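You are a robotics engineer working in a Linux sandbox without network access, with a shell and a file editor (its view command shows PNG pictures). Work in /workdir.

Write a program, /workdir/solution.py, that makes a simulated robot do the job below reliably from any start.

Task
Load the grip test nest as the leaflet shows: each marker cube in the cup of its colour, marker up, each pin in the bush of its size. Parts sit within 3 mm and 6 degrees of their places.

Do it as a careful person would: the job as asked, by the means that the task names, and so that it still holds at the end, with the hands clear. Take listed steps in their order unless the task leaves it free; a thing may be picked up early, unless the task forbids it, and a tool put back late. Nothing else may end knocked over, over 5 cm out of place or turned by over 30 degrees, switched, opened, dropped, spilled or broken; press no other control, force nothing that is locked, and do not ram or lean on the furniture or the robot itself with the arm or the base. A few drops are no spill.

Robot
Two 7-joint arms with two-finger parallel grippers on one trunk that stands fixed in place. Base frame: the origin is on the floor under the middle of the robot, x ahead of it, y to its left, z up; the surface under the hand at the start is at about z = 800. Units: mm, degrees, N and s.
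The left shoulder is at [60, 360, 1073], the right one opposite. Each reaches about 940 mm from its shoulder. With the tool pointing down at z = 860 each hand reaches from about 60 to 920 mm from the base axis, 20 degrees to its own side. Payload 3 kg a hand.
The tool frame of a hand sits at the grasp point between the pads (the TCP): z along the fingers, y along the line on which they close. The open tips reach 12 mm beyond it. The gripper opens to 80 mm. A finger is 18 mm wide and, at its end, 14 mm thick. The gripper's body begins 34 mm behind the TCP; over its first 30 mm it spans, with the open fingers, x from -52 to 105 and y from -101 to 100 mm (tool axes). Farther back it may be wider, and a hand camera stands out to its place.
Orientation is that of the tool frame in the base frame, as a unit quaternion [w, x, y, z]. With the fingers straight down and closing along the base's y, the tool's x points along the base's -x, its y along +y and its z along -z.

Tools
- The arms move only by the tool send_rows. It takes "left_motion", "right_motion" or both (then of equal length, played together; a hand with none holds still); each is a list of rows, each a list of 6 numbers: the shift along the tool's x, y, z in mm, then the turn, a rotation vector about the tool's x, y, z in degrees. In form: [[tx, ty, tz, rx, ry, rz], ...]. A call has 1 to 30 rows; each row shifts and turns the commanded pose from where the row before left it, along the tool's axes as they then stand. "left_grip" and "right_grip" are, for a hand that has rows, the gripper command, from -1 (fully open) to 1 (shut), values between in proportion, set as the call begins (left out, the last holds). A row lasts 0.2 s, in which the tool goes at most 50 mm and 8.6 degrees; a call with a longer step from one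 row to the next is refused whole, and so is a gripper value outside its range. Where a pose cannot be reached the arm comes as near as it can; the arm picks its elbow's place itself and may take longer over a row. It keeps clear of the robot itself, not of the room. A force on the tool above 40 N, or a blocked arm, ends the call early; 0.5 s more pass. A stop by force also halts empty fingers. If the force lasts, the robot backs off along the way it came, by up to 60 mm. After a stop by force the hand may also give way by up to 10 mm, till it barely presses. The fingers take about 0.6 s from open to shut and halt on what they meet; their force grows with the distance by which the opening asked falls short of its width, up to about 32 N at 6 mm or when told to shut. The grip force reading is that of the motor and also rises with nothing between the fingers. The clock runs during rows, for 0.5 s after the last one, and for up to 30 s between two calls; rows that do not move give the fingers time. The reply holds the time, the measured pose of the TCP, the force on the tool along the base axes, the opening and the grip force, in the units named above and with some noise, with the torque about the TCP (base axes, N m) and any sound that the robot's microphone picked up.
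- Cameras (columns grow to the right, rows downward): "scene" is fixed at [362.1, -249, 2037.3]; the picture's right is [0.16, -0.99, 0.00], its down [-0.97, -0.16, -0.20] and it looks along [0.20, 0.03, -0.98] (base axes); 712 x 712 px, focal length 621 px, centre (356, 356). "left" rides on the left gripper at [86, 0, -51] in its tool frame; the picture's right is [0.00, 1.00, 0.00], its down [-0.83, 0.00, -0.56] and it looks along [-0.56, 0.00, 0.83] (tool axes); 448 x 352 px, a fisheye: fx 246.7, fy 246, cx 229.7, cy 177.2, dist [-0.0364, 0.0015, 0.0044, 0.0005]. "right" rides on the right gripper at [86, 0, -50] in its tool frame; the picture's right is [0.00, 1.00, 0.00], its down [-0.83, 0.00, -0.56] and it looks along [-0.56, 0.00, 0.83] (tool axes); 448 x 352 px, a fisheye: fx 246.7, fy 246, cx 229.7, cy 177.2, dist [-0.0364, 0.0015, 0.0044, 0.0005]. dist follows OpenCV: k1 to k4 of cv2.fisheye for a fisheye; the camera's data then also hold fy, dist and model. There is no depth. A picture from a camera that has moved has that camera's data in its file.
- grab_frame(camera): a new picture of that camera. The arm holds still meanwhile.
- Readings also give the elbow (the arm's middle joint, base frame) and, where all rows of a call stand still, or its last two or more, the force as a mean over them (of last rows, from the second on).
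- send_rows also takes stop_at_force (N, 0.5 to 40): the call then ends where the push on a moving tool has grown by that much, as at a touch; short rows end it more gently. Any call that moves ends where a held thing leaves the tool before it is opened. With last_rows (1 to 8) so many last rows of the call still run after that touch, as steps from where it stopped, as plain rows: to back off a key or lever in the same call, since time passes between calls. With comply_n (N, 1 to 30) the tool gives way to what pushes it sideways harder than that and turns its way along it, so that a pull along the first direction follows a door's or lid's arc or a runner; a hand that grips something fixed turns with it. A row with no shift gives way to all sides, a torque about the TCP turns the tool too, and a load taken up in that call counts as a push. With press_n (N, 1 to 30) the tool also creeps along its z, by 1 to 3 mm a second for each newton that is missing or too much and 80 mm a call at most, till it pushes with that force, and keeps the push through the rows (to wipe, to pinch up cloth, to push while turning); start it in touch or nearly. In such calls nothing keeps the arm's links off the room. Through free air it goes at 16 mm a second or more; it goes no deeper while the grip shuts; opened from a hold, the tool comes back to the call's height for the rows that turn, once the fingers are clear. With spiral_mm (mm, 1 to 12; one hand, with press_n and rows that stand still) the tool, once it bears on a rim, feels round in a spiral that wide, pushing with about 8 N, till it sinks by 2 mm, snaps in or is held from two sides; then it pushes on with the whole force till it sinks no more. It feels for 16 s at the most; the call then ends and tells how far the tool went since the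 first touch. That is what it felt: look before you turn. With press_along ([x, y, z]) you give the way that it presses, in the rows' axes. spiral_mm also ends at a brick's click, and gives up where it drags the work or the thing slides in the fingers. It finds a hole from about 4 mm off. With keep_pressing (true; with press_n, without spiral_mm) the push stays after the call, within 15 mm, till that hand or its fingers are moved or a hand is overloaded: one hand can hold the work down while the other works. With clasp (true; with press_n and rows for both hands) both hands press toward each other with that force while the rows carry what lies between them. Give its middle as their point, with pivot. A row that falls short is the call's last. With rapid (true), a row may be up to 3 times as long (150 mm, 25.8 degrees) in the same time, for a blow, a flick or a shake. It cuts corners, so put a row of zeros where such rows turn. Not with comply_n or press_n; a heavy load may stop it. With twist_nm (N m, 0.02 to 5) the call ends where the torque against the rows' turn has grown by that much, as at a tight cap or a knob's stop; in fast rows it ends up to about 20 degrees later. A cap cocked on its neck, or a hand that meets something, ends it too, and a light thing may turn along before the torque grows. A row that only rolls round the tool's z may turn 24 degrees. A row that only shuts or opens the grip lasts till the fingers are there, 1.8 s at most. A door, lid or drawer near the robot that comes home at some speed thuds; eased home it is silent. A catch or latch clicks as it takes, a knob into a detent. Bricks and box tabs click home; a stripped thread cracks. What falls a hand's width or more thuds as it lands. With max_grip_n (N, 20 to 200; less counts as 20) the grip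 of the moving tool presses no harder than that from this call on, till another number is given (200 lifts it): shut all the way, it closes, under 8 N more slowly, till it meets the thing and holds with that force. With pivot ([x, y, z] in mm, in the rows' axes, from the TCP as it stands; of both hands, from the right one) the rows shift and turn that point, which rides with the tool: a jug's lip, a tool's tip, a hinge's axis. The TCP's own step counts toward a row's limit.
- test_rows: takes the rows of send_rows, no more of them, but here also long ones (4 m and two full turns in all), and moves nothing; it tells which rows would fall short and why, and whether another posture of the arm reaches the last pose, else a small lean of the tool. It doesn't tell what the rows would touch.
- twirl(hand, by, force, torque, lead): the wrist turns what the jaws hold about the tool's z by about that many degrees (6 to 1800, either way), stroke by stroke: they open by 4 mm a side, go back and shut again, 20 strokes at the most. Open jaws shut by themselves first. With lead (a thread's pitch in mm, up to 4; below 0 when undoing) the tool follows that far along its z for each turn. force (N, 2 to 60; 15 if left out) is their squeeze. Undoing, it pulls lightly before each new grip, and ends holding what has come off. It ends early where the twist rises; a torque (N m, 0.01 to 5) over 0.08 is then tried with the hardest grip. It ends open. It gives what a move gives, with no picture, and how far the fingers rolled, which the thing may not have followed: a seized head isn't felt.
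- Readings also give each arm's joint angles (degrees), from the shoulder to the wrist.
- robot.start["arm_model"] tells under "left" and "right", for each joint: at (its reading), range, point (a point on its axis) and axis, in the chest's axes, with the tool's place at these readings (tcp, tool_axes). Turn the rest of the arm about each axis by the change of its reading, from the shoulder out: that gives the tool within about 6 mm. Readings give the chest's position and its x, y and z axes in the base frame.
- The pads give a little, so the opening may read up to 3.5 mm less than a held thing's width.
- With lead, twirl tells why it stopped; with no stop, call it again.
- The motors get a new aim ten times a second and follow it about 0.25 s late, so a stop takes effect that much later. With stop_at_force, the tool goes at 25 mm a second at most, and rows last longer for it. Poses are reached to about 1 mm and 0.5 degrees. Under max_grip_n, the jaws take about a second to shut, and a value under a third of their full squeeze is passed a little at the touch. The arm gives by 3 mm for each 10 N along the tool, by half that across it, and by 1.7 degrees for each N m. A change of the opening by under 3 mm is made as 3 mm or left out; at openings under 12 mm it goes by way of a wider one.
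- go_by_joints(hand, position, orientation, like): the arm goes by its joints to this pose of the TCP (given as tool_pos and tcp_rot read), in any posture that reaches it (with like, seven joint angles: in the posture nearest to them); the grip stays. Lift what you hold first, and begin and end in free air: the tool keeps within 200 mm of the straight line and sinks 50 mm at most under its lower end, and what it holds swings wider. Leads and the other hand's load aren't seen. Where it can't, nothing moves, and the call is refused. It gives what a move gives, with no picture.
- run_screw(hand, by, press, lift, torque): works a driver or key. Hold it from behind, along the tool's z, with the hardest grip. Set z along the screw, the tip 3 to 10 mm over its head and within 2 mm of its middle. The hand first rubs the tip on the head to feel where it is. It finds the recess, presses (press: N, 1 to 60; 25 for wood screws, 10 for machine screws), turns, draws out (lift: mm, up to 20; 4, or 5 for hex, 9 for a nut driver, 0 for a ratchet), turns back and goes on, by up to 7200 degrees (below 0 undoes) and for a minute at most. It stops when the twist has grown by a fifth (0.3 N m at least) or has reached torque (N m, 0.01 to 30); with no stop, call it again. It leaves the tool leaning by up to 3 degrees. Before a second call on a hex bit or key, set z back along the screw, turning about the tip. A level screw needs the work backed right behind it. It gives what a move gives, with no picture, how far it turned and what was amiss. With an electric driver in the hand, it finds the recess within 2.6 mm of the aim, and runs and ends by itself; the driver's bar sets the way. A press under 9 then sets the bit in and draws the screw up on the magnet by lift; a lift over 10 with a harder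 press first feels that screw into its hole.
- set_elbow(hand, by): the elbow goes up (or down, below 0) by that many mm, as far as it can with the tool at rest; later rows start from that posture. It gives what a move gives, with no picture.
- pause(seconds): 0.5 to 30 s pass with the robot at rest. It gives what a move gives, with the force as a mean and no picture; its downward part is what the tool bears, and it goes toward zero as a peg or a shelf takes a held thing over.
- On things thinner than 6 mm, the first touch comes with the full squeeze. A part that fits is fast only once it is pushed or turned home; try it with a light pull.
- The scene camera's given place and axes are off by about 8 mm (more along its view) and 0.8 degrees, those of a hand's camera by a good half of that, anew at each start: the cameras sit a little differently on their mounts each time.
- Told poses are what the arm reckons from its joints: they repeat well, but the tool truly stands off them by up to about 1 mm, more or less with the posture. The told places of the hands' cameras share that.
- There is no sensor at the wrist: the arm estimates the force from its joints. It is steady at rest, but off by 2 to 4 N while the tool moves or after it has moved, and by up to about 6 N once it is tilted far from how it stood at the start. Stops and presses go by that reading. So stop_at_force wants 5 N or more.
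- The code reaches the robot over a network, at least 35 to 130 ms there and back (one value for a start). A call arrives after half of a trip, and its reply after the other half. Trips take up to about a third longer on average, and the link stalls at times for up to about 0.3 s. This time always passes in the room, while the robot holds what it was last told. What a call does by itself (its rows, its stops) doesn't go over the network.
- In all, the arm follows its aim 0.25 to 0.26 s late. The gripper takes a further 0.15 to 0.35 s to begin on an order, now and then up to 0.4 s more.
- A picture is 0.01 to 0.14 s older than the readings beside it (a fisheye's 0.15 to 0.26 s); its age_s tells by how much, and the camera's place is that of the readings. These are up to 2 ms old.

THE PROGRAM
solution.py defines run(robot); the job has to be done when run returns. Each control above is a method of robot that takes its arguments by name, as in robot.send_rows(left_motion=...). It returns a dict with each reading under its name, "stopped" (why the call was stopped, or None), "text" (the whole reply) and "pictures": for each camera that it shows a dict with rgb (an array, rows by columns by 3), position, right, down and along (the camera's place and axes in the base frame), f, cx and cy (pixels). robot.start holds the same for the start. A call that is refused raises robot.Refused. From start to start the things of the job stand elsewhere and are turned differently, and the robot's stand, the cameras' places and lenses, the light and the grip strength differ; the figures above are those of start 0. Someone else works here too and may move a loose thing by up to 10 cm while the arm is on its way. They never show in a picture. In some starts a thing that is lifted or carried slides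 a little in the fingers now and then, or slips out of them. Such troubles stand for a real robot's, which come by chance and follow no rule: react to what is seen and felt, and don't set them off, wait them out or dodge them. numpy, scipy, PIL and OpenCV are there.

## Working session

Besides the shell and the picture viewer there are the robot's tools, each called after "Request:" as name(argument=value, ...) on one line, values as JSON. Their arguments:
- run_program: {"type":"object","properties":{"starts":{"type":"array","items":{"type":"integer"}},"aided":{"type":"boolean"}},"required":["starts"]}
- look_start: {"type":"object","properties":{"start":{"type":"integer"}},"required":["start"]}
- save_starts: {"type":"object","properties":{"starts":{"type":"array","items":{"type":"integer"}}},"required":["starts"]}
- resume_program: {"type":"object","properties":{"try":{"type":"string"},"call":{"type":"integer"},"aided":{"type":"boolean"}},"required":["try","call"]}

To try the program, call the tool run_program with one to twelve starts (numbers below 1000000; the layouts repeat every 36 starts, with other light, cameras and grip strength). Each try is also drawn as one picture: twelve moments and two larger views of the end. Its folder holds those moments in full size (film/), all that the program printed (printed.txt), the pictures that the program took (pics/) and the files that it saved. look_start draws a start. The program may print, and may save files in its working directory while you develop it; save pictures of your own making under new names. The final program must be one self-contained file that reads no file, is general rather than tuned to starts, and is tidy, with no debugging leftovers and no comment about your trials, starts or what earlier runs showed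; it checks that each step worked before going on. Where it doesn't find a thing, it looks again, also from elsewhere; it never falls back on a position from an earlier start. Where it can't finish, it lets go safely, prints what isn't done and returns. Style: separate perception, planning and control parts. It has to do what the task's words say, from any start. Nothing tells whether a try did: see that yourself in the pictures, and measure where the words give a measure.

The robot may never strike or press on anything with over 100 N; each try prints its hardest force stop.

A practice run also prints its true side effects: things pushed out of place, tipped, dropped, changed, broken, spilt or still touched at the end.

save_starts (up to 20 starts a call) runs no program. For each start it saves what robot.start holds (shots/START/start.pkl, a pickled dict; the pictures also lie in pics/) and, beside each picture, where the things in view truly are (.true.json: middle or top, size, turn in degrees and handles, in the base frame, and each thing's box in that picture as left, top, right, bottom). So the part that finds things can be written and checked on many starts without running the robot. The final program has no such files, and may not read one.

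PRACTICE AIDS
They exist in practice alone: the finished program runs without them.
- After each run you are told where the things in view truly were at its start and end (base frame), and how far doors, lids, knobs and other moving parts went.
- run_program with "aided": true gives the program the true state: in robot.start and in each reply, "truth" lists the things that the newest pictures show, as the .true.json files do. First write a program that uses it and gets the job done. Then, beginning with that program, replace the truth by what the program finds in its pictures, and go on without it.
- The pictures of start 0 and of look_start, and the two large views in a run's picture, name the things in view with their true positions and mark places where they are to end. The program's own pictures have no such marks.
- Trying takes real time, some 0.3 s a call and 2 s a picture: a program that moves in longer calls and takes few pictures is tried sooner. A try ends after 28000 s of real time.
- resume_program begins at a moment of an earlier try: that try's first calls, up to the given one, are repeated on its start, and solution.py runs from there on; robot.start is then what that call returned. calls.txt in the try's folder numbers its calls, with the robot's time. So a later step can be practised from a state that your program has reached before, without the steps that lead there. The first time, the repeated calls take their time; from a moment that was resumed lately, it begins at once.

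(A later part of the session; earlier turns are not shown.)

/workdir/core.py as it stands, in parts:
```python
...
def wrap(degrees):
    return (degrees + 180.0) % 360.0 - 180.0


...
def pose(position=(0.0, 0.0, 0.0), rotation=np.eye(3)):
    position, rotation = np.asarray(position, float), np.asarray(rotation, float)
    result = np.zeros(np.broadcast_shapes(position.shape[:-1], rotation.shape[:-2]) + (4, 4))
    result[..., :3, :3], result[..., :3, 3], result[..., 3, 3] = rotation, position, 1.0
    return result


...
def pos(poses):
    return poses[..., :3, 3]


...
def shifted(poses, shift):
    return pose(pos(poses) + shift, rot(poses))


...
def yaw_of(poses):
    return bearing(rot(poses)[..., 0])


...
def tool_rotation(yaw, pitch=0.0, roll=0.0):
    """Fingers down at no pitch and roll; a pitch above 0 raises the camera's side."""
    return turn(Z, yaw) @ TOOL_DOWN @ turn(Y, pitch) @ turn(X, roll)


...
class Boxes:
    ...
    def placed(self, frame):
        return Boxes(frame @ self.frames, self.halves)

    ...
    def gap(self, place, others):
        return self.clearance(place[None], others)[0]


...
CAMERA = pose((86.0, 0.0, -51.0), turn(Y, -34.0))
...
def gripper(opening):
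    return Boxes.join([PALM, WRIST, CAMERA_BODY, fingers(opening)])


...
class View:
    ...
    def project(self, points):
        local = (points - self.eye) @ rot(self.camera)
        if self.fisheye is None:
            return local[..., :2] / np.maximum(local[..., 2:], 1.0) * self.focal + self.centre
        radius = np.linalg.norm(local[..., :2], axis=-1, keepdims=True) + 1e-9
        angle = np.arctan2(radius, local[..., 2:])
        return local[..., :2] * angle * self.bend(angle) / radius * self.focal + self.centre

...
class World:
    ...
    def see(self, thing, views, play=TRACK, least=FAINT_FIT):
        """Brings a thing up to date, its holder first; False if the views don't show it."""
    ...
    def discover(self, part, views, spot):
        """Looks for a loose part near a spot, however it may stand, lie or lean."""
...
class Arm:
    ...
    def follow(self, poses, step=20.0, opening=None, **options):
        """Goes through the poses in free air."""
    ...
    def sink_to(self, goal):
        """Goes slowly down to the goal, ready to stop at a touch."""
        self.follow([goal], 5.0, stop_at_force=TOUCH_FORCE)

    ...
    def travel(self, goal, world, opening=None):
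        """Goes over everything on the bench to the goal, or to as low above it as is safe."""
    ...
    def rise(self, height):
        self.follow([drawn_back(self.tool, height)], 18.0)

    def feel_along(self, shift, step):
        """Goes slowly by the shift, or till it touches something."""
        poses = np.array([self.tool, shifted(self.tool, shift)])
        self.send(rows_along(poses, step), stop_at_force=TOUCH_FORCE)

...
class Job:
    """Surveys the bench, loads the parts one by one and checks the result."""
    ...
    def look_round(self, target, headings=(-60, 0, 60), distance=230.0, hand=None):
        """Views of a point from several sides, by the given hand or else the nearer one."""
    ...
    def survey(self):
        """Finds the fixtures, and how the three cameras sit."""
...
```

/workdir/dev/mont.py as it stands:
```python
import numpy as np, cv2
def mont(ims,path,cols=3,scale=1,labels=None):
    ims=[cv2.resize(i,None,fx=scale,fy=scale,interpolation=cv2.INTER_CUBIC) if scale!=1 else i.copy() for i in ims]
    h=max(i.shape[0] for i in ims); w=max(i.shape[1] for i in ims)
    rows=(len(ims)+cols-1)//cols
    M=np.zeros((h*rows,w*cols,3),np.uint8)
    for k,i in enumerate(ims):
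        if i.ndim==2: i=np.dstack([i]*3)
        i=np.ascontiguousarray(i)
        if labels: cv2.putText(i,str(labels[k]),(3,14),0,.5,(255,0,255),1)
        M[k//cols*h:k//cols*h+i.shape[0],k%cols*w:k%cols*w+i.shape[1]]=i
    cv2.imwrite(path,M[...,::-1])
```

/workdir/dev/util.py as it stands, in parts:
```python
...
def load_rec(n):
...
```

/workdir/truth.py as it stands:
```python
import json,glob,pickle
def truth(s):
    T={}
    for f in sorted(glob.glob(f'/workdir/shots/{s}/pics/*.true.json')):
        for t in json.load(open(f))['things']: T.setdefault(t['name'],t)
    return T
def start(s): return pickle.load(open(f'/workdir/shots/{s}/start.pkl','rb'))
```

View /workdir/v/a.png

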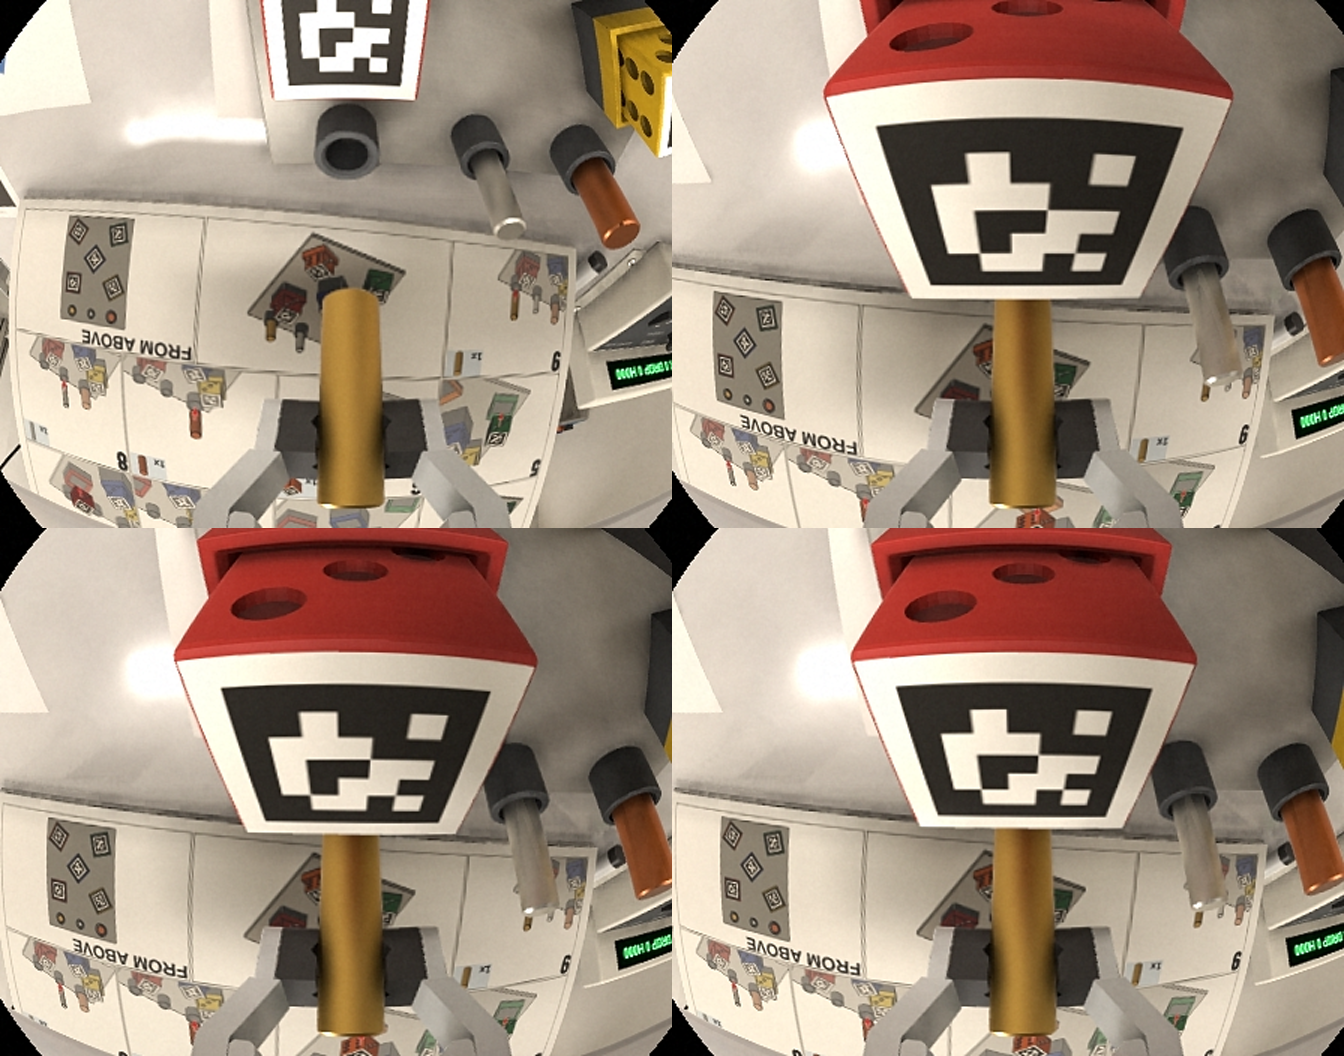

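```bash
cd /workdir/dev && export OMP_NUM_THREADS=1 OPENBLAS_NUM_THREADS=1 && for n in 007 008 009 010 011 012 013 014; do timeout 100 python summary.py $n | grep -v held | cut -c1-260; done; grep -h -A1 spiral_mm ../runs/0{07,08,09,10,11,12,13,14}*/log.txt | grep "first touch"
```

```text
/007_start16 maxF 10 press 2 spirals 2 nest ['#176 [0.6 3.1 0.1]', '#186 [-2.6 -9.5  4.7]', '#252 [ 0.5  6.2 -1.5]'] | scene d {'nest': [-2.0, -3.0, 3.0], 'rack': [-0.0, -0.0, 0.0], 'pin b': [-0.0, -0.0, -0.0]}
/007_start30 maxF 9 press 1 spirals 1 nest ['#323 [ 8.2 11.9 -4.5]'] | scene d {'nest': [-1.0, -0.0, -0.0], 'rack': [-0.0, -0.0, 0.0], 'pin b': [0.0, 0.0, 0.0]}
/007_start31 maxF 8 press 1 spirals 1 nest ['#293 [ 3.9 -6.1  4.2]'] | scene d {'nest': [2.0, -5.0, 5.0], 'rack': [-1.0, 0.0, 0.0], 'pin b': [-1.0, -0.0, -1.0]}
s/007_start5 maxF 4 press 1 spirals 1 nest [] | scene d {'nest': [-2.0, -2.0, 0.0], 'rack': [-0.0, -0.0, 0.0], 'pin b': [6.0, 1.0, 0.0]}
/008_start30 maxF 5 press 0 spirals 0 nest [] | scene d {'pin b': [-4.0, -18.0, -0.0], 'nest': [1.0, 1.0, 1.0], 'rack': [-3.0, -21.0, 0.0]}
s/008_start5 maxF 5 press 0 spirals 0 nest [] | scene d {'pin b': [-0.0, -0.0, 0.0], 'nest': [-1.0, 0.0, 0.0], 'rack': [-0.0, -0.0, 0.0]}
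009_start101 maxF 4 press 0 spirals 0 nest [] | scene d {'pin b': [1.0, -0.0, 0.0], 'nest': [1.0, 1.0, 1.0], 'rack': [-0.0, -0.0, 0.0]}
009_start102 maxF 4 press 0 spirals 0 nest [] | scene d {'pin b': [0.0, 0.0, -0.0], 'nest': [0.0, -1.0, -0.0], 'rack': [1.0, 3.0, 1.0]}
009_start103 maxF 5 press 0 spirals 0 nest [] | scene d {'pin b': [0.0, 2.0, 0.0], 'nest': [0.0, -0.0, 0.0], 'rack': [0.0, -0.0, -0.0]}
009_start104 maxF 34 press 0 spirals 0 nest ['#219 [  1.  -11.6   7.8]'] | scene d {'pin b': [0.0, 0.0, 0.0], 'nest': [1.0, -10.0, 9.0], 'rack': [-0.0, -0.0, 0.0]}
009_start105 maxF 5 press 1 spirals 1 nest ['#190 [ 6.2 -9.6  4.4]'] | scene d {'pin b': [-1.0, -1.0, -0.0], 'nest': [7.0, -8.0, 5.0], 'rack': [-0.0, -0.0, 0.0]}
009_start106 maxF 5 press 0 spirals 0 nest [] | scene d {'pin b': [-1.0, 1.0, -2.0], 'nest': [1.0, 1.0, 1.0], 'rack': [-0.0, 0.0, 0.0]}
010_start104 maxF 5 press 0 spirals 0 nest [] | scene d {'nest': [-0.0, 1.0, -0.0], 'rack': [-0.0, -0.0, 0.0], 'pin b': [0.0, 2.0, -1.0]}
010_start105 maxF 10 press 2 spirals 0 nest ['#187 [-0.2 -3.1 -0.5]'] | scene d {'nest': [-0.0, -1.0, -0.0], 'rack': [-0.0, 0.0, 0.0], 'pin b': [-1.0, -1.0, 0.0]}
010_start107 maxF 4 press 0 spirals 0 nest [] | scene d {'nest': [0.0, 1.0, 0.0], 'rack': [-0.0, -0.0, 0.0], 'pin b': [-1.0, -0.0, 0.0]}
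010_start108 maxF 5 press 0 spirals 0 nest [] | scene d {'pin b': [-7.0, 6.0, -12.0]}
/011_start13 maxF 4 press 0 spirals 0 nest [] | scene d {'nest': [-0.0, -0.0, -0.0], 'rack': [-0.0, -0.0, 0.0], 'pin b': [-0.0, -1.0, -0.0]}
s/011_start2 maxF 5 press 0 spirals 0 nest [] | scene d {'nest': [0.0, 1.0, 0.0], 'rack': [-0.0, -0.0, -0.0], 'pin b': [-1.0, -2.0, 0.0]}
s/011_start9 maxF 10 press 2 spirals 0 nest [] | scene d {'nest': [2.0, 3.0, 1.0], 'rack': [0.0, -0.0, 0.0], 'pin b': [0.0, -1.0, 0.0]}
/013_start13 maxF 9 press 1 spirals 0 nest [] | scene d {'nest': [1.0, -1.0, 0.0], 'rack': [-0.0, -0.0, 0.0], 'pin b': [0.0, 0.0, 0.0]}
s/013_start2 maxF 10 press 1 spirals 0 nest [] | scene d {'nest': [-0.0, -1.0, -0.0], 'rack': [0.0, 0.0, -0.0], 'pin b': [-0.0, -1.0, -1.0]}
/013_start21 maxF 11 press 5 spirals 1 nest ['#354 [ 7.6 -7.5  7.9]', '#966 [-18.3  16.4   1.2]'] | scene d {'nest': [-5.0, 13.0, 10.0], 'rack': [-0.0, -0.0, 0.0], 'pin b': [-0.0, -1.0, 0.0]}
014_start110 maxF 10 press 1 spirals 0 nest [] | scene d {'nest': [1.0, 1.0, 0.0], 'rack': [-0.0, -0.0, 0.0], 'pin b': [0.0, 0.0, 0.0]}
014_start111 maxF 10 press 1 spirals 0 nest [] | scene d {'nest': [1.0, 1.0, -0.0], 'rack': [-0.0, -0.0, 0.0], 'pin b': [-1.0, -2.0, -1.0]}
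014_start112 maxF 4 press 0 spirals 0 nest [] | scene d {'nest': [0.0, 0.0, 0.0], 'rack': [0.0, 0.0, 0.0], 'pin b': [-1.0, -0.0, 0.0]}
the left tool went since the first touch: [2.6, -2.0, -21.9]
the right tool went since the first touch: [1.1, -2.1, -21.8]Traceback (most recent call last):
  File "/workdir/dev/summary.py", line 4, in <module>
    L=open(d+'/log.txt').read().split('\n'); cam=None; last=None; out=[]; sc={}; F=0; cal=False
      ~~~~^^^^^^^^^^^^^^
FileNotFoundError: [Errno 2] No such file or directory: '/workdir/runs/012_start109/log.txt'
grep: ../runs/012*/log.txt: No such file or directory
```

```bash
cd /workdir && sed -n '/#957 /,/#985 /p' runs/013_start21/log.txt | cut -c1-200; ls runs/013_start21 runs/013_start21/film | head -40
```

```text
#957 pic scene
   sight bench 1 [ 933.24 -658.68  800.  ] y-89.9 t0.0 m0.92 n72 d [-0.01  0.92 -0.    0.   -0.    0.4 ] 0.0s
   sight nest 1 [ 762.21 -304.73  801.57] y-79.3 t1.7 m0.88 n140 d [-19.99  14.46   1.56   0.15   1.72   1.78] 2.6s
   sight rack 1 [764.16 -17.52 800.  ] y-84.9 t0.0 m0.89 n187 d [-0.88 -1.46  0.19 -0.   -0.   -0.66] 0.1s
   sight pin block 1 [771.93 222.77 800.  ] y-104.1 t0.0 m0.90 n81 d [-0.8  -0.9   0.04 -0.   -0.   -0.61] 0.0s
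   LEADS [[877.0, -312.0], [832.0, -388.0], [798.0, -345.0], [868.0, -241.0], [908.0, -353.0], [886.0, -364.0], [875.0, -345.0], [817.0, -257.0]]
#959 1684s r 18 [839.4, -254.2, 947.4] [-57.  -12.1  -0.4] w 79.9 F [2.9, 0.6, -1.4] q [ 10  50   0  63 -12  63  72] ['right_grip']  
#960 pic right
#962 1687s r 11 [834.4, -314.6, 958.5] [ 3.4  0.3 -0. ] w 79.9 F [1.2, 1.0, 0.5] q [ -4  52  13  56 -11  73   4] ['right_grip']  
#963 pic right
#965 1690s r 11 [846.2, -374.5, 945.4] [ 63.4 -11.9   0.4] w 79.9 F [1.5, 0.2, -1.6] q [-20  53  27  63 -12  63 -62] ['right_grip']  
#966 pic right
   sight nest 3 [ 763.89 -302.78  800.04] y-79.9 t0.0 m0.88 n326 d [ 1.68  1.95 -1.53 -0.14 -1.72 -0.57] 0.5s
   DISCOVER brass [ 876.91 -311.68  818.  ] 3 False  None 12.1s
#968 1707s r 20 [810.9, -351.1, 958.1] [-62.1   0.1   0.2] w 79.9 F [1.0, -0.3, -2.1] q [-1 44  2 70 -2 67 64] ['right_grip']  
#969 pic right
#971 1710s r 11 [789.5, -387.0, 957.4] [-1.8  0.2 -0.2] w 79.9 F [2.8, 1.4, -1.0] q [-10  40  11  78  -8  64   4] ['right_grip']  
#972 pic right
#974 1712s r 11 [809.2, -424.5, 957.2] [57.6  0.  -0. ] w 79.9 F [2.9, -0.4, 0.6] q [-19  46  21  69 -16  68 -55] ['right_grip']  
#975 pic right
   sight nest 3 [ 764.22 -302.88  799.97] y-79.8 t0.0 m0.87 n362 d [ 0.33 -0.1  -0.07  0.    0.    0.07] 0.4s
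   DISCOVER brass [ 831.82 -388.48  818.  ] 3 False  None 14.6s
#977 1732s r 19 [776.2, -308.5, 957.1] [-58.9  -0.2  -0.4] w 79.9 F [2.0, 0.6, -2.4] q [ 2 36  3 83 -2 60 64] ['right_grip']  
#978 pic right
#980 1735s r 11 [755.7, -346.2, 958.2] [1.1 0.2 0.1] w 79.9 F [2.6, 0.9, -1.7] q [-10  33  14  89  -9  59   5] ['right_grip']  
#981 pic right
#983 1738s r 11 [778.2, -383.3, 957.2] [61.   0.1  0.2] w 79.9 F [2.9, 1.3, -1.1] q [-19  39  22  82 -16  62 -54] ['right_grip']  
#984 pic right
   sight nest 3 [ 764.06 -303.01  799.99] y-79.9 t0.0 m0.89 n372 d [-0.16 -0.13  0.02  0.   -0.   -0.03] 0.5s
   DISCOVER brass [ 798.46 -345.47  818.  ] 3 False  None 16.6s
#986 1759s r 18 [823.6, -185.9, 946.9] [-51.5 -11.7  -0.3] w 79.9 F [1.1, 1.2, -0.8] q [ 16  49  -2  64 -11  62  71] ['right_grip']  
#987 pic right
#989 1762s r 11 [826.6, -247.2, 958.5] [8.5 0.1 0.3] w 79.9 F [1.7, -0.3, -0.4] q [  2  51  12  58 -10  72   4] ['right_grip']  
#990 pic right
#992 1764s r 11 [842.4, -307.3, 945.0] [ 68.1 -12.1  -0.1] w 79.9 F [3.6, 0.1, -2.6] q [-16  53  28  64 -12  63 -61] ['right_grip']  
#993 pic right
   sight nest 3 [ 763.74 -302.61  800.2 ] y-79.8 t0.0 m0.78 n283 d [-0.32  0.4   0.21  0.   -0.01  0.02] 0.4s
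   DISCOVER brass [ 868.44 -241.48  818.  ] 3 False  None 14.3s
#995 1783s r 18 [856.9, -303.4, 946.2] [-44.4 -12.   -0.1] w 79.9 F [4.3, 0.4, 0.5] q [ 7 51 -2 61 -8 60 54] ['right_grip']  
#996 pic right
#998 1786s r 9 [837.8, -354.2, 945.3] [  0.2 -11.9  -0.1] w 79.9 F [2.4, 1.4, -0.9] q [-6 43  9 77 -8 49  4] ['right_grip']  
#999 pic right
#1001 1788s r 9 [857.8, -404.0, 946.2] [ 45.8 -11.9   0.2] w 79.9 F [0.3, -0.1, -1.0] q [-17  53  21  61  -8  60 -48] ['right_grip']  
#1002 pic right
   sight nest 3 [ 763.94 -302.37  800.05] y-79.9 t0.0 m0.91 n287 d [ 0.2   0.24 -0.14 -0.    0.01 -0.07] 0.3s
   DISCOVER brass [ 908.02 -353.41  818.  ] 3 True [ 885.66 -365.36  838.41] y-47.8 t0.1 m0.88 None 11.3s
PLAN brass right seat=True cost 1.5 open 29 0.1s
#1004 1802s r 10 [886.8, -364.7, 921.8] [ -3.1 -11.9   0. ] w 28.6 F [2.2, 0.1, -0.8] q [-4 58  7 54 -8 56  6] ['right_grip']  
#1005 pic right
   sight brass 1 [ 885.85 -365.21  838.68] y-47.8 t0.0 m0.82 n58 d [ 0.19  0.15  0.26 -0.07  0.05 -0.  ] 0.0s
#1006 1804s r 5 [885.9, -365.5, 881.3] [ -3.1 -11.9   0. ] w 28.6 F [2.9, 0.7, -0.5] q [-4 60  7 56 -8 52  6]   
#1007 1807s r 10 [885.2, -365.1, 852.5] [ -3.  -12.1   0. ] w 28.6 F [0.9, 1.6, 0.0] q [-4 63  6 55 -8 50  6] ['stop_at_force']  
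#1008 1809s r 6 [885.2, -365.1, 852.6] [ -3.1 -11.9   0. ] w 16.7 F [0.9, 1.9, 0.5] q [-4 63  6 55 -8 50  6] ['right_grip']  
#1009 1811s r 5 [885.3, -365.7, 888.4] [ -3.1 -11.9   0. ] w 16.7 F [2.2, 0.1, -2.6] q [ -5  60   9  56 -10  53   7]   
PLACE brass seat=True cost 0.6 [ 875.32 -343.51  838.05] y-34.9 t0.0
#1011 1813s r 7 [874.8, -343.7, 941.6] [ 10.5 -12.1   0.1] w 16.7 F [3.0, 0.4, -1.0] q [ -7  53  13  61 -10  55  -6]   
#1012 pic right
   held brass [ 2.4   0.29 13.63] d [ 0.15  0.29 -0.03 -0.09  0.    0.02] m0.81 n26 0.5s
   sight nest 1 [ 763.86 -302.89  800.04] y-79.3 t0.0 m0.88 n79 d [-0.08 -0.51 -0.02  0.   -0.    0.61] 0.1s
#1013 1817s r 15 [875.5, -343.3, 881.1] [ 10.4 -12.    0.1] w 16.7 F [2.7, 2.6, -1.7] q [ -6  58  12  61 -10  50  -6] ['stop_at_force']  
#1014 pic right
   held brass [ 2.67  0.21 13.57] d [ 0.27 -0.07 -0.05  0.04  0.   -0.01] m0.81 n26 0.7s
   sight nest 1 [ 763.6  -301.22  800.03] y-80.2 t0.0 m0.80 n51 d [-0.26  1.66 -0.01 -0.    0.   -0.87] 0.1s
#1015 1819s r 3 [874.9, -342.8, 880.0] [ 10.4 -12.1   0.1] w 16.7 F [2.2, 1.0, -0.7] q [ -6  58  12  62 -10  50  -5]   
#1016 1820s r 3 [874.1, -343.2, 877.6] [ 10.4 -12.    0.1] w 16.7 F [2.1, 1.9, -1.1] q [ -7  58  12  62 -10  49  -6]   
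#1017 1822s r 3 [875.4, -343.5, 876.3] [ 10.4 -12.1   0.1] w 16.7 F [1.6, 0.4, -0.9] q [ -6  58  12  61 -10  50  -6]   
#1018 1825s r 17 [874.6, -343.2, 852.6] [ 10.4 -12.    0.1] w 16.7 F [2.4, 0.1, 0.8] q [ -6  60  12  61 -11  48  -6] ['stop_at_force'] stopped in row 14 (right hand): the force on the tool change 
#1019 1827s r 4 [874.6, -343.2, 852.6] [ 10.4 -12.    0.1] w 28.6 F [2.6, -0.3, 0.9] q [ -6  60  12  61 -11  48  -6] ['right_grip']  
#1020 1829s r 7 [874.0, -343.5, 917.8] [ 10.4 -12.    0.1] w 28.6 F [1.7, 1.2, -0.5] q [ -7  54  12  62 -10  53  -6]   
#1021 pic right
   sight nest 1 [ 763.88 -301.64  800.01] y-79.9 t0.0 m0.85 n48 d [ 0.28 -0.42 -0.02 -0.    0.    0.29] 0.1s
   sight brass 1 [ 875.03 -343.07  838.  ] y-34.9 t0.0 m0.66 n33 d [-0.24 -0.35 -0.01  0.   -0.    0.  ] 0.0s
   CHECK brass [0.42 0.  ]
#1023 1833s r 18 [319.4, -619.2, 1117.8] [-30.   -0.1  -0.3] w 28.6 F [2.3, 0.4, -0.7] q [-37 -35  -7 145  -4  70 -11]   
#1024 1834s r 0 [320.1, -620.3, 1120.0] [-29.9  -0.1  -0.1] w 28.6 F [0.9, 0.7, -0.2] q [-19 -37 -22 144 -14  72  -2] ['hand', 'position', 'orientation', 'like']  
#1025 pic scene
   sight bench 1 [ 933.23 -658.68  800.  ] y-89.9 t0.0 m0.92 n72 d [-0.02  0.92 -0.    0.   -0.    0.4 ] 0.0s
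   sight nest 1 [ 763.16 -304.36  800.  ] y-79.7 t0.0 m0.82 n111 d [-0.72 -2.72 -0.01  0.    0.    0.15] 0.1s
   sight rack 1 [764.17 -17.52 800.  ] y-84.9 t0.0 m0.88 n186 d [-0.87 -1.46  0.19 -0.   -0.   -0.66] 0.0s
   sight pin block 1 [771.96 222.82 800.  ] y-104.1 t0.0 m0.89 n81 d [-0.78 -0.84  0.03 -0.   -0.   -0.63] 0.0s
#1027 1838s r 15 [729.2, -277.5, 977.9] [-35.4   0.1   0.1] w 79.9 F [2.5, 1.5, -0.6] q [ 5 27  2 95 -1 58 43] ['right_grip']  
#1028 pic right
#1030 1842s r 14 [733.4, -331.7, 979.8] [45.   0.1 -0. ] w 79.9 F [2.6, 0.1, -1.7] q [ -8  27  13  95  -7  59 -38] ['right_grip']  
#1031 pic right
   sight nest 2 [ 762.68 -304.1   801.11] y-79.8 t0.4 m0.78 n191 d [-1.19 -2.46  1.1  -0.27  0.24  0.11] 0.2s
   sight blue 2 none  0.1s
   CHECK blue lost
   sight nest 2 [ 762.66 -304.15  801.05] y-79.8 t0.3 m0.63 n210 d [-0.02 -0.05 -0.06  0.02 -0.06  0.01] 1.8s
   sight yellow 2 [ 787.34 -238.47  845.86] y-50.0 t0.4 m0.95 n151 d [ 0.05 -0.32 -0.54 -0.22  0.2  -0.13] 0.2s
   CHECK yellow [0.97 0.56]
   sight nest 2 [ 762.67 -304.13  801.05] y-79.8 t0.3 m0.62 n210 d [ 0.    0.02 -0.    0.   -0.   -0.01] 1.8s
   sight red 2 [ 807.5  -356.78  847.01] y-80.1 t0.5 m0.93 n144 d [-1.99  0.59  0.45  0.16  1.96  0.19] 0.2s
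   CHECK red [1.64 0.4 ]
   sight nest 2 [ 762.66 -304.12  801.03] y-79.8 t0.3 m0.62 n211 d [-0.    0.01 -0.02  0.02  0.    0.  ] 1.7s
   sight green 2 [ 668.31 -259.19  832.43] y-65.0 t1.4 m0.89 n141 d [ 1.14 -0.68 -0.2  -0.16 -2.    0.04] 0.2s
   CHECK green [1.54 1.65]
   sight nest 2 [ 762.65 -304.12  801.04] y-79.8 t0.3 m0.62 n210 d [-0.01 -0.    0.01  0.    0.   -0.  ] 1.6s
   sight orange 2 [ 688.33 -379.27  833.69] y-109.8 t1.9 m0.93 n143 d [-0.29  0.1   1.3  -1.57  1.56 -0.42] 0.2s
   CHECK orange [1.13 1.67]
   sight nest 2 [ 763.09 -303.82  800.06] y-79.8 t0.0 m0.63 n216 d [ 0.44  0.3  -0.98  0.23 -0.18 -0.02] 2.3s
   sight copper 2 [ 853.76 -226.56  837.99] y-109.8 t180.0 m0.84 n77 d [ 0.1  -0.06 -0.06  0.    0.    0.  ] 0.1s
   CHECK copper [0.48 0.  ]
   sight nest 2 [ 763.09 -303.83  800.06] y-79.8 t0.0 m0.64 n217 d [-0.   -0.01 -0.    0.   -0.    0.  ] 2.4s
   sight steel 2 [ 863.9  -285.51  838.01] y-19.8 t0.0 m0.88 n80 d [-1.15  0.08 -0.03  0.   -0.   -0.  ] 0.1s
   CHECK steel [0.18 0.  ]
   sight nest 2 [ 763.09 -303.82  800.06] y-79.8 t0.0 m0.63 n216 d [0.   0.01 0.   0.   0.   0.  ] 2.0s
   sight brass 2 [ 873.69 -344.95  838.01] y-34.8 t0.0 m0.83 n77 d [-0.63  0.12 -0.04  0.    0.   -0.  ] 0.1s
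   CHECK brass [0.9 0. ]
#1033 1860s r 15 [318.2, -618.5, 1119.0] [-30.4  -0.1  -0. ] w 79.9 F [2.8, 0.1, -0.7] q [-35 -35  -9 145  -5  70 -10]   
#1034 1861s r 0 [320.0, -620.4, 1119.9] [-29.9  -0.1   0.1] w 79.9 F [2.7, 0.9, -0.5] q [-19 -37 -22 144 -14  72  -2] ['hand', 'position', 'orientation', 'like']  
#1035 pic scene
   sight bench 1 [ 933.23 -658.69  800.  ] y-89.9 t0.0 m0.92 n72 d [-0.02  0.92 -0.    0.   -0.    0.41] 0.0s
   sight nest 1 [ 763.08 -304.48  800.  ] y-79.7 t0.0 m0.70 n122 d [-0.01 -0.66 -0.06  0.   -0.    0.09] 1.6s
   sight rack 1 [764.16 -17.52 800.  ] y-84.9 t0.0 m0.89 n188 d [-0.88 -1.46  0.19 -0.   -0.   -0.68] 0.0s
   sight pin block 1 [771.95 222.78 800.  ] y-104.1 t0.0 m0.89 n80 d [-0.79 -0.88  0.04 -0.   -0.   -0.64] 0.0s
#1036 pic scene
   sight bench 1 [ 933.24 -658.69  800.  ] y-89.9 t0.0 m0.92 n72 d [-0.01  0.92 -0.    0.   -0.    0.39] 0.0s
   sight nest 1 [ 763.07 -304.45  800.  ] y-79.7 t0.0 m0.72 n125 d [-0.02 -0.63 -0.06  0.   -0.    0.07] 0.1s
   sight rack 1 [764.16 -17.52 800.  ] y-84.9 t0.0 m0.88 n186 d [-0.88 -1.46  0.19 -0.   -0.   -0.65] 0.1s
   sight pin block 1 [771.94 222.75 800.  ] y-104.0 t0.0 m0.89 n80 d [-0.79 -0.91  0.04 -0.   -0.   -0.57] 0.0s
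   LEADS [[798.0, -345.0], [832.0, -388.0], [871.0, -347.0], [868.0, -241.0], [763.0, -276.0], [699.0, -280.0], [738.0, -309.0], [778.0, -236.0]]
#1038 1867s r 16 [775.7, -308.2, 957.8] [-59.1   0.3   0.3] w 79.9 F [1.5, 1.4, -1.6] q [ 4 37  0 82  0 62 63] ['right_grip']  
#1039 pic right
#1041 1870s r 11 [756.5, -347.2, 957.9] [ 1.  -0.1  0.2] w 79.9 F [3.1, 0.3, -1.5] q [-6 32  9 90 -6 58  3] ['right_grip']  
#1042 pic right
#1044 1873s r 11 [778.6, -382.0, 957.9] [61.1 -0.1 -0.1] w 79.9 F [1.5, 1.3, -1.9] q [-15  38  18  82 -12  62 -56] ['right_grip']  
#1045 pic right
   sight nest 3 [ 764.31 -302.92  799.99] y-79.8 t0.0 m0.70 n337 d [ 1.22  0.9  -0.07  0.    0.   -0.04] 3.2s
   DISCOVER blue [ 798.35 -345.2   818.  ] 3 True [ 736.21 -307.64  872.72] y-77.4 t64.2 m0.87 None 3.7s
PLAN blue right seat=True cost 7.3 open 50 0.2s
#1047 1880s r 14 [711.3, -319.3, 950.6] [119.4  37.7  23.8] w 50.0 F [3.5, -0.3, 0.5] q [ -2  19   4 119 -85  19 -48] ['right_grip']  
#1048 pic right
   sight blue 1 [ 735.69 -308.39  872.53] y-76.5 t64.2 m0.48 n31 d [-0.52 -0.75 -0.19  0.01 -0.    0.85] 0.1s
#1049 1882s r 5 [721.0, -310.7, 909.9] [119.9  37.7  23.6] w 50.0 F [3.7, 0.2, -0.5] q [  0  25   3 115 -92  20 -41]   
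#1050 1885s r 10 [727.6, -304.8, 883.7] [119.9  37.7  23.6] w 50.0 F [4.0, -0.5, -0.5] q [  0  29   3 112 -95  20 -37] ['stop_at_force']  
#1051 1887s r 6 [727.6, -304.8, 883.6] [119.9  37.7  23.6] w 37.8 F [4.1, -0.7, -0.5] q [  0  29   3 112 -95  20 -37] ['right_grip']  
#1052 1888s r 5 [719.3, -313.1, 918.1] [119.8  37.7  23.7] w 37.8 F [3.9, -0.3, -1.4] q [  0  24   3 116 -91  19 -42]   
PLACE blue seat=True cost 2.4 [ 739.21 -307.42  860.99] y-34.8 t0.0
#1054 1892s r 13 [744.4, -310.5, 929.0] [144.9 -22.6  -0. ] w 37.8 F [1.8, 1.7, -1.6] q [ -23   51   37   69  -13   84 -135]   
#1055 pic right
   held blue [-2.44  0.41 13.09] d [-1.25  0.41 -1.11 -0.34 -0.7   0.24] m0.81 n25 0.5s
   sight nest 1 [ 763.04 -303.14  799.96] y-79.9 t0.4 m0.77 n78 d [-1.27 -0.22 -0.03  0.16  0.37 -0.06] 0.1s
#1056 1895s r 10 [744.8, -311.9, 893.5] [145.4 -22.    0. ] w 37.8 F [1.5, 0.8, -1.8] q [ -23   53   36   71  -14   80 -136] ['stop_at_force']  
#1057 pic right
   held blue [-2.58  0.35 13.46] d [-0.14 -0.06  0.37  0.03 -1.39  0.04] m0.81 n25 0.8s
   sight nest 1 [ 763.23 -303.75  800.18] y-79.8 t0.2 m0.80 n54 d [ 0.19 -0.61  0.22 -0.17 -0.13  0.12] 0.1s
#1058 1897s r 3 [745.4, -312.3, 892.1] [145.4 -22.    0. ] w 37.8 F [0.8, 0.1, -2.3] q [ -23   54   36   71  -14   80 -136]   
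#1059 1899s r 15 [745.8, -312.8, 885.3] [145.4 -22.    0. ] w 37.8 F [0.5, 1.7, -0.6] q [ -22   54   35   71  -14   80 -136] ['stop_at_force'] stopped in row 7 (right hand): the force on the tool chan
#1060 1902s r 15 [746.8, -312.2, 884.9] [145.5 -21.7   0.3] w 37.8 F [0.0, 0.9, 10.9] q [ -22   54   35   71  -14   79 -136] ['press_n', 'press_along']  
#1061 1904s r 5 [745.3, -312.7, 904.4] [145.4 -22.2   0.2] w 37.8 F [2.8, 0.9, -2.6] q [ -23   53   36   70  -14   81 -136]   
SETBACK it did not come to rest at the height of its place
PLACE blue seat=True cost 10.9 [ 738.39 -308.26  861.28] y-34.8 t0.2
#1063 1906s r 4 [744.3, -312.4, 929.3] [145.4 -20.7   0.2] w 37.8 F [0.1, 0.7, -1.3] q [ -23   50   36   72  -14   82 -135]   
#1064 pic right
   held blue [-2.8   0.36 13.07] d [-0.21  0.01 -0.39 -0.04 -0.31  0.04] m0.81 n25 0.7s
   sight nest 1 [ 764.53 -302.38  799.91] y-79.7 t0.3 m0.79 n82 d [ 1.3   1.37 -0.26  0.07  0.01  0.09] 0.1s
#1065 1909s r 10 [746.4, -310.0, 893.0] [145.6 -20.4   0.4] w 37.8 F [1.3, 1.4, 1.0] q [ -23   52   35   73  -14   78 -136] ['stop_at_force']  
#1066 pic right
   held blue [-2.82  0.34 13.25] d [-0.03 -0.02  0.18  0.08 -0.73 -0.05] m0.81 n25 0.7s
   sight nest 1 [ 764.74 -302.53  800.14] y-79.7 t0.2 m0.77 n56 d [ 0.21 -0.15  0.22 -0.06 -0.06  0.02] 0.1s
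#1067 1911s r 3 [746.3, -311.2, 891.5] [145.6 -20.4   0.4] w 37.8 F [2.3, 1.2, -0.9] q [ -23   52   35   73  -15   78 -136]   
#1068 1913s r 15 [746.6, -310.9, 885.0] [145.6 -20.4   0.4] w 37.8 F [1.1, 1.7, 0.8] q [ -23   53   35   73  -15   77 -136] ['stop_at_force'] stopped in row 7 (right hand): the force on the tool chang
#1069 1917s r 15 [747.3, -310.6, 884.6] [145.6 -20.    0.4] w 37.8 F [2.1, 2.8, 8.4] q [ -22   53   35   73  -15   77 -136] ['press_n', 'press_along']  
#1070 1918s r 5 [745.8, -310.7, 904.0] [145.6 -20.    0.4] w 37.8 F [0.2, 0.8, -0.7] q [ -23   51   35   73  -14   78 -136]   
SETBACK it did not come to rest at the height of its place
PLACE blue seat=False cost 11.7 [ 520. -340.  819.] y-40.2 t0.0
#1072 1921s r 11 [526.2, -345.5, 928.8] [140.7 -19.4   0.7] w 37.8 F [-0.1, 2.1, -2.8] q [ -48    9   46  132    7   57 -146]   
#1073 pic right
   held blue [-2.72  0.34 12.88] d [ 0.11  0.   -0.36 -0.07  0.43  0.03] m0.81 n25 0.6s
#1074 1927s r 21 [525.1, -344.7, 839.2] [139.6 -19.8   0.2] w 37.8 F [1.3, 0.8, -1.1] q [ -42   22   40  133   -3   45 -140] ['stop_at_force']  
#1075 1928s r 10 [525.4, -344.5, 832.4] [139.6 -19.8   0.2] w 37.8 F [0.1, 1.0, 1.1] q [ -42   23   39  133   -4   45 -140] ['stop_at_force'] stopped in row 6 (right hand): the force on the tool chang
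#1076 1930s r 4 [525.4, -344.5, 832.4] [139.6 -19.8   0.2] w 49.7 F [0.2, 1.0, 0.3] q [ -42   23   39  133   -4   45 -140] ['right_grip']  
#1077 1932s r 7 [524.8, -344.5, 897.3] [139.5 -19.8   0.2] w 49.7 F [0.9, -0.2, -1.3] q [ -46   13   44  133    4   53 -144]   
PLAN blue right seat=True cost 1.0 open 50 0.3s
#1079 1939s r 28 [520.9, -340.1, 918.3] [-40.2   0.2  -0.3] w 49.7 F [1.1, -1.0, -1.6] q [-44   0  46 144   1  36  42] ['right_grip']  
#1080 pic right
   sight blue 1 [ 521.09 -340.63  818.79] y-41.4 t0.2 m0.94 n87 d [ 1.09 -0.63 -0.21 -0.17  0.01 -1.16] 0.1s
#1081 1941s r 6 [520.8, -340.7, 857.8] [-41.2  -0.3   0.4] w 49.7 F [2.7, 0.0, -2.1] q [-40  12  40 145 -18  28  56]   
#1082 1943s r 10 [521.1, -340.6, 829.4] [-41.2  -0.3   0.4] w 49.7 F [2.5, 1.0, -0.4] q [-36  17  35 144 -25  24  62] ['stop_at_force']  
#1083 1945s r 6 [521.1, -340.7, 829.4] [-41.2  -0.3   0.4] w 37.5 F [2.5, 0.8, -0.5] q [-36  17  35 144 -25  24  62] ['right_grip']  
#1084 1947s r 5 [521.4, -340.8, 866.0] [-41.2  -0.3   0.4] w 37.5 F [1.6, 0.4, -0.6] q [-40  10  41 145 -15  28  55]   
PLACE blue seat=True cost 0.7 [ 739.86 -307.11  861.22] y-34.7 t0.2
#1086 1950s r 13 [739.6, -306.7, 928.0] [-34.6  -0.3   0. ] w 37.5 F [1.7, 0.5, -1.3] q [-27  38  38  94 -27  57  55]   
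#1087 pic right
   held blue [-0.08  0.14 10.35] d [-0.11  0.14 -0.05 -0.01 -0.28  0.21] m0.90 n84 1.1s
   sight nest 1 [ 766.47 -301.4   800.09] y-79.1 t0.2 m0.86 n105 d [ 1.73  1.13 -0.05 -0.19 -0.28  0.56] 0.2s
#1088 1954s r 10 [741.7, -305.9, 892.0] [-34.2  -0.1   0.1] w 37.5 F [1.1, 0.4, -1.8] q [-25  41  36  94 -29  54  55] ['stop_at_force']  
#1089 pic right
   held blue [ 0.08  0.14 10.31] d [ 0.16  0.   -0.04 -0.01  0.08  0.06] m0.90 n84 1.1s
   sight nest 1 [ 766.51 -301.21  800.19] y-79.1 t0.3 m0.85 n64 d [ 0.05  0.19  0.1  -0.06  0.03  0.03] 0.2s
#1090 1959s r 16 [741.8, -305.8, 871.9] [-34.2  -0.3   0. ] w 37.5 F [2.4, 0.6, 0.5] q [-24  43  34  94 -29  52  56] ['stop_at_force'] stopped in row 15 (right hand): the force on the tool change 
#1091 1961s r 4 [741.8, -305.8, 871.9] [-34.2  -0.3   0. ] w 49.7 F [2.1, 0.6, -0.5] q [-24  43  34  94 -29  52  56] ['right_grip']  
#1092 1963s r 7 [741.5, -306.4, 936.6] [-34.2   0.2   0.1] w 49.7 F [1.6, 0.4, -0.7] q [-25  37  36  93 -25  58  53]   
#1093 pic right
   sight nest 1 [ 766.95 -301.06  799.59] y-79.1 t0.1 m0.89 n100 d [ 0.44  0.15 -0.6   0.14  0.1   0.01] 0.2s
   sight blue 1 [ 742.02 -305.01  861.26] y-34.6 t0.6 m0.84 n68 d [ 0.05  0.77  0.64 -0.12  0.47 -0.53] 0.2s
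   CHECK blue [1.   0.72]
#1095 1967s r 16 [320.5, -620.9, 1118.7] [-30.   -0.1   0.1] w 49.7 F [2.6, -0.3, -2.5] q [-59 -35  12 144   7  70 -22]   
#1096 1969s r 0 [320.0, -620.4, 1120.0] [-29.7   0.1   0.3] w 49.7 F [2.0, 0.7, -0.4] q [-19 -37 -22 144 -14  72  -2] ['hand', 'position', 'orientation', 'like']  
#1097 pic scene
   sight bench 1 [ 933.23 -658.69  800.  ] y-89.9 t0.0 m0.92 n72 d [-0.02  0.92 -0.    0.   -0.    0.39] 0.0s
   sight nest 1 [ 766.19 -302.29  800.  ] y-79.1 t0.0 m0.88 n121 d [-0.76 -1.23  0.41  0.11 -0.05 -0.04] 0.1s
   sight rack 1 [764.16 -17.53 800.  ] y-84.9 t0.0 m0.87 n183 d [-0.88 -1.47  0.19 -0.   -0.   -0.64] 0.0s
   sight pin block 1 [771.93 222.78 800.  ] y-104.1 t0.0 m0.88 n79 d [-0.8  -0.88  0.04 -0.   -0.   -0.64] 0.0s
#1099 1973s r 16 [734.0, -277.3, 981.1] [-35.5   0.1   0. ] w 79.7 F [2.5, 0.9, -1.8] q [ 5 28  2 93 -1 59 43] ['right_grip']  
#1100 pic right
Traceback (most recent call last):
  File "solution.py", line 2255, in run
    try: _run(rec)
         ~~~~^^^^^
  File "solution.py", line 2200, in run
    Job(robot).run()
    ~~~~~~~~~~~~~~^^
  File "solution.py", line 2189, in run
    self.load_all()
    ~~~~~~~~~~~~~^^
  File "solution.py", line 2172, in load_all
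    self.persist(self.inspect)
    ~~~~~~~~~~~~^^^^^^^^^^^^^^
  File "solution.py", line 1953, in persist
    return step()
  File "solution.py", line 2028, in inspect
    views = self.look_round(pos(world.nest.pose) + 40.0 * Z, (-40, 40), hand="right")
  File "solution.py", line 1980, in look_round
    self.arms[hand].travel(vantage, self.world, opening=80.0)
    ~~~~~~~~~~~~~~~~~~~~~~^^^^^^^^^^^^^^^^^^^^^^^^^^^^^^^^^^^
  File "solution.py", line 2290, in _faulty
    return _travel(self, goal, world, opening)
  File "solution.py", line 1847, in travel
    return self.follow(path, 30.0 if self.part else 45.0, opening)
           ~~~~~~~~~~~^^^^^^^^^^^^^^^^^^^^^^^^^^^^^^^^^^^^^^^^^^^^
  File "solution.py", line 1821, in follow
    stopped = self.send(rows, opening, **options)
  File "solution.py", line 1808, in send
    reply = self.call("send_rows", **options)
  File "solution.py", line 1792, in call
    return getattr(self.robot, control)(**arguments)
           ~~~~~~~^^^^^^^^^^^^^^^^^^^^^
  File "solution.py", line 2296, in _capped
    if len(s.calls) > 1100: raise RuntimeError('too long')
                            ^^^^^^^^^^^^^^^^^^^^^^^^^^^^^^
RuntimeError: too long

runs/013_start21:
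calls.txt
film
film.png
log.txt
pics
printed.txt
rec.pkl
solution.py

runs/013_start21/film:
00_0s.png
01_84s.png
02_212s.png
03_500s.png
04_676s.png
05_832s.png
06_1069s.png
07_1228s.png
08_1378s.png
09_1677s.png
10_1861s.png
11_1973s.png
```

```bash
cd /workdir/dev && export OMP_NUM_THREADS=1 OPENBLAS_NUM_THREADS=1 && cat > t_h3.py <<'E'
from util import *
V,M=load_rec((13,21))
ims=[]
for n in (943,953,963,999,1005,1012,1021,1028):
    im=V[n].rgb.copy(); cv2.putText(im,str(n),(10,340),0,0.8,(255,0,255),2); ims.append(im)
s=V[957].rgb; c=V[957].project(np.array([760,-310,820.])).astype(int)
ims.append(cv2.resize(s[c[1]-88:c[1]+88,c[0]-112:c[0]+112],(448,352),interpolation=cv2.INTER_CUBIC))
cv2.imwrite('/workdir/v/a.png',np.vstack([np.hstack(ims[i:i+3]) for i in (0,3,6)])[...,::-1])
E
timeout 200 python t_h3.py
```

```text
(no output)
```

View /workdir/v/a.png

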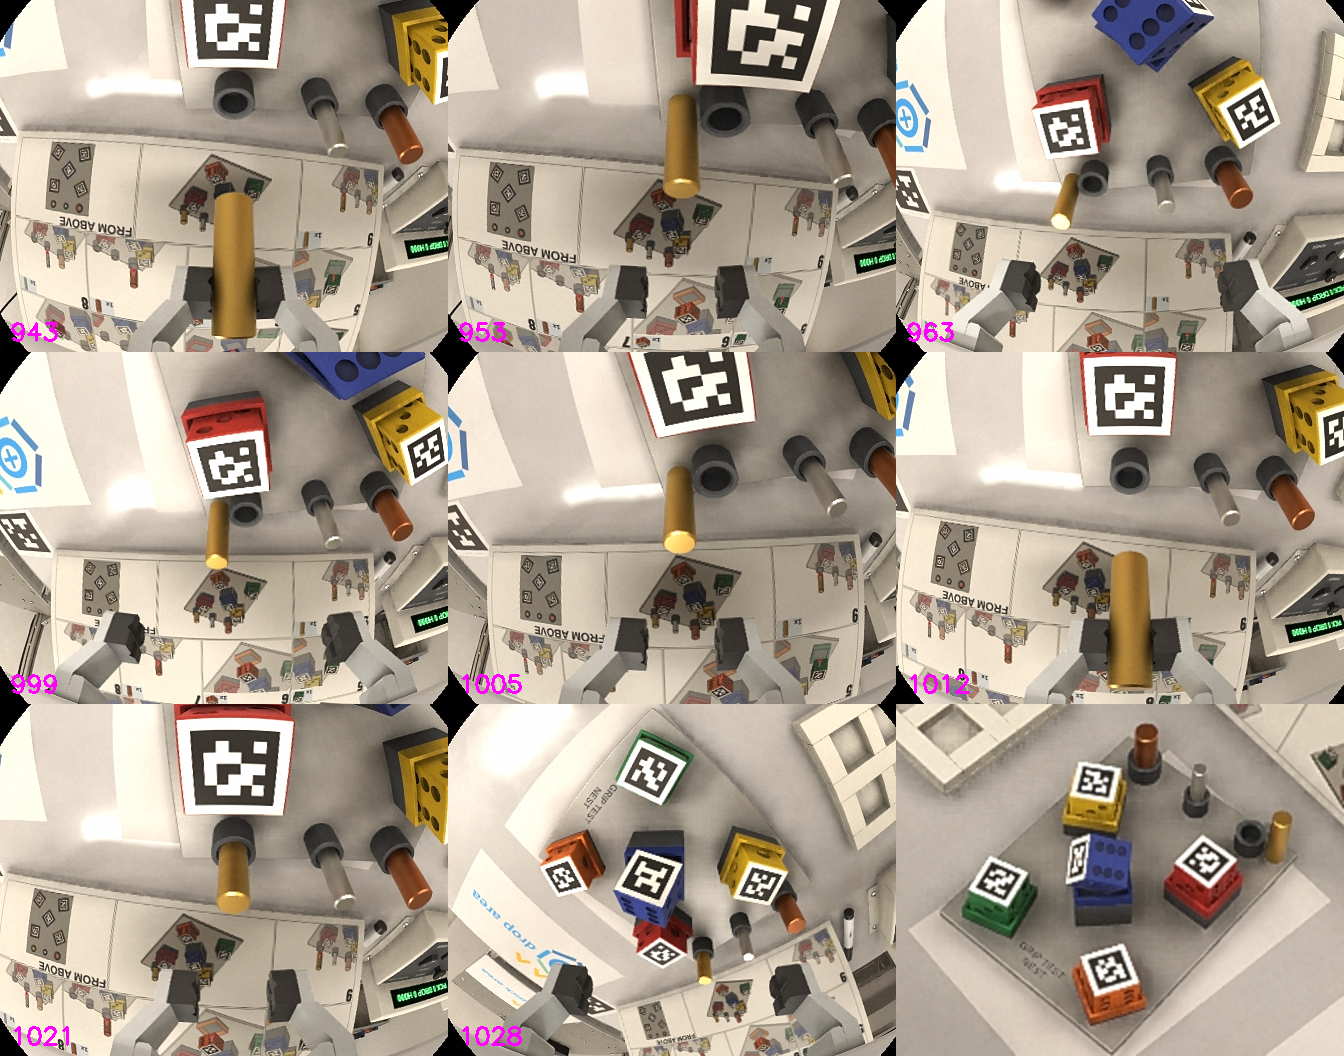

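```bash
cd /workdir && cat > dev/camtest.py <<'E'

def run(robot):
    job = Job(robot); job.survey(); w = job.world; arm = job.arms['right']; cube = w.parts[0]
    def look():
        views = job.look_round(pos(cube.pose), (0,), hand='right')
        ok = w.see(cube, views) or w.discover(cube, job.look_round(pos(cube.pose), hand='right'), pos(cube.pose))
        return cube.pose.copy()
    for way, eye_z, pitch in ((1, 826, -35), (-1, 826, -35), (1, 846, -23), (-1, 852, -23), (1, 860, -23)):
        before = look()
        yaw = wrap(yaw_of(before) + 90 * np.round((-30 - yaw_of(before)) / 90))
        R = tool_rotation(yaw, pitch); side = R[:, 1] * way
        at = lambda d: pose(pos(before) * (1, 1, 0) + eye_z * Z - R @ pos(CAMERA) + d * side, R)
        hold = cube.pose; 
        try:
            arm.travel(shifted(at(-85), 90 * Z), w); arm.follow([shifted(at(-85), 30 * Z)]); arm.sink_to(at(-85))
            arm.feel_along(pos(at(-10)) - pos(arm.tool), 3.0); end = arm.tool.copy()
            arm.follow([shifted(arm.tool, -20 * side)]); arm.rise(90)
        except Setback as s:
            print('setback', s); arm.rise(90); continue
        after = look()
        g = (pos(after) - pos(end @ CAMERA)) @ side - 19
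        print('way', way, 'eye z', eye_z, 'pitch', pitch, 'pushed', ((pos(after) - pos(before)) @ side).round(1), 'face from eye line', g.round(1), 'turn', wrap(yaw_of(after) - yaw_of(before)).round(1), 'model gap', gripper(80).gap(end, cube.solid.placed(after)).round(1), 'before', gripper(80).gap(end, cube.solid.placed(before)).round(1))
E
cat core.py dev/camtest.py > solution.py
```

```text
(no output)
```

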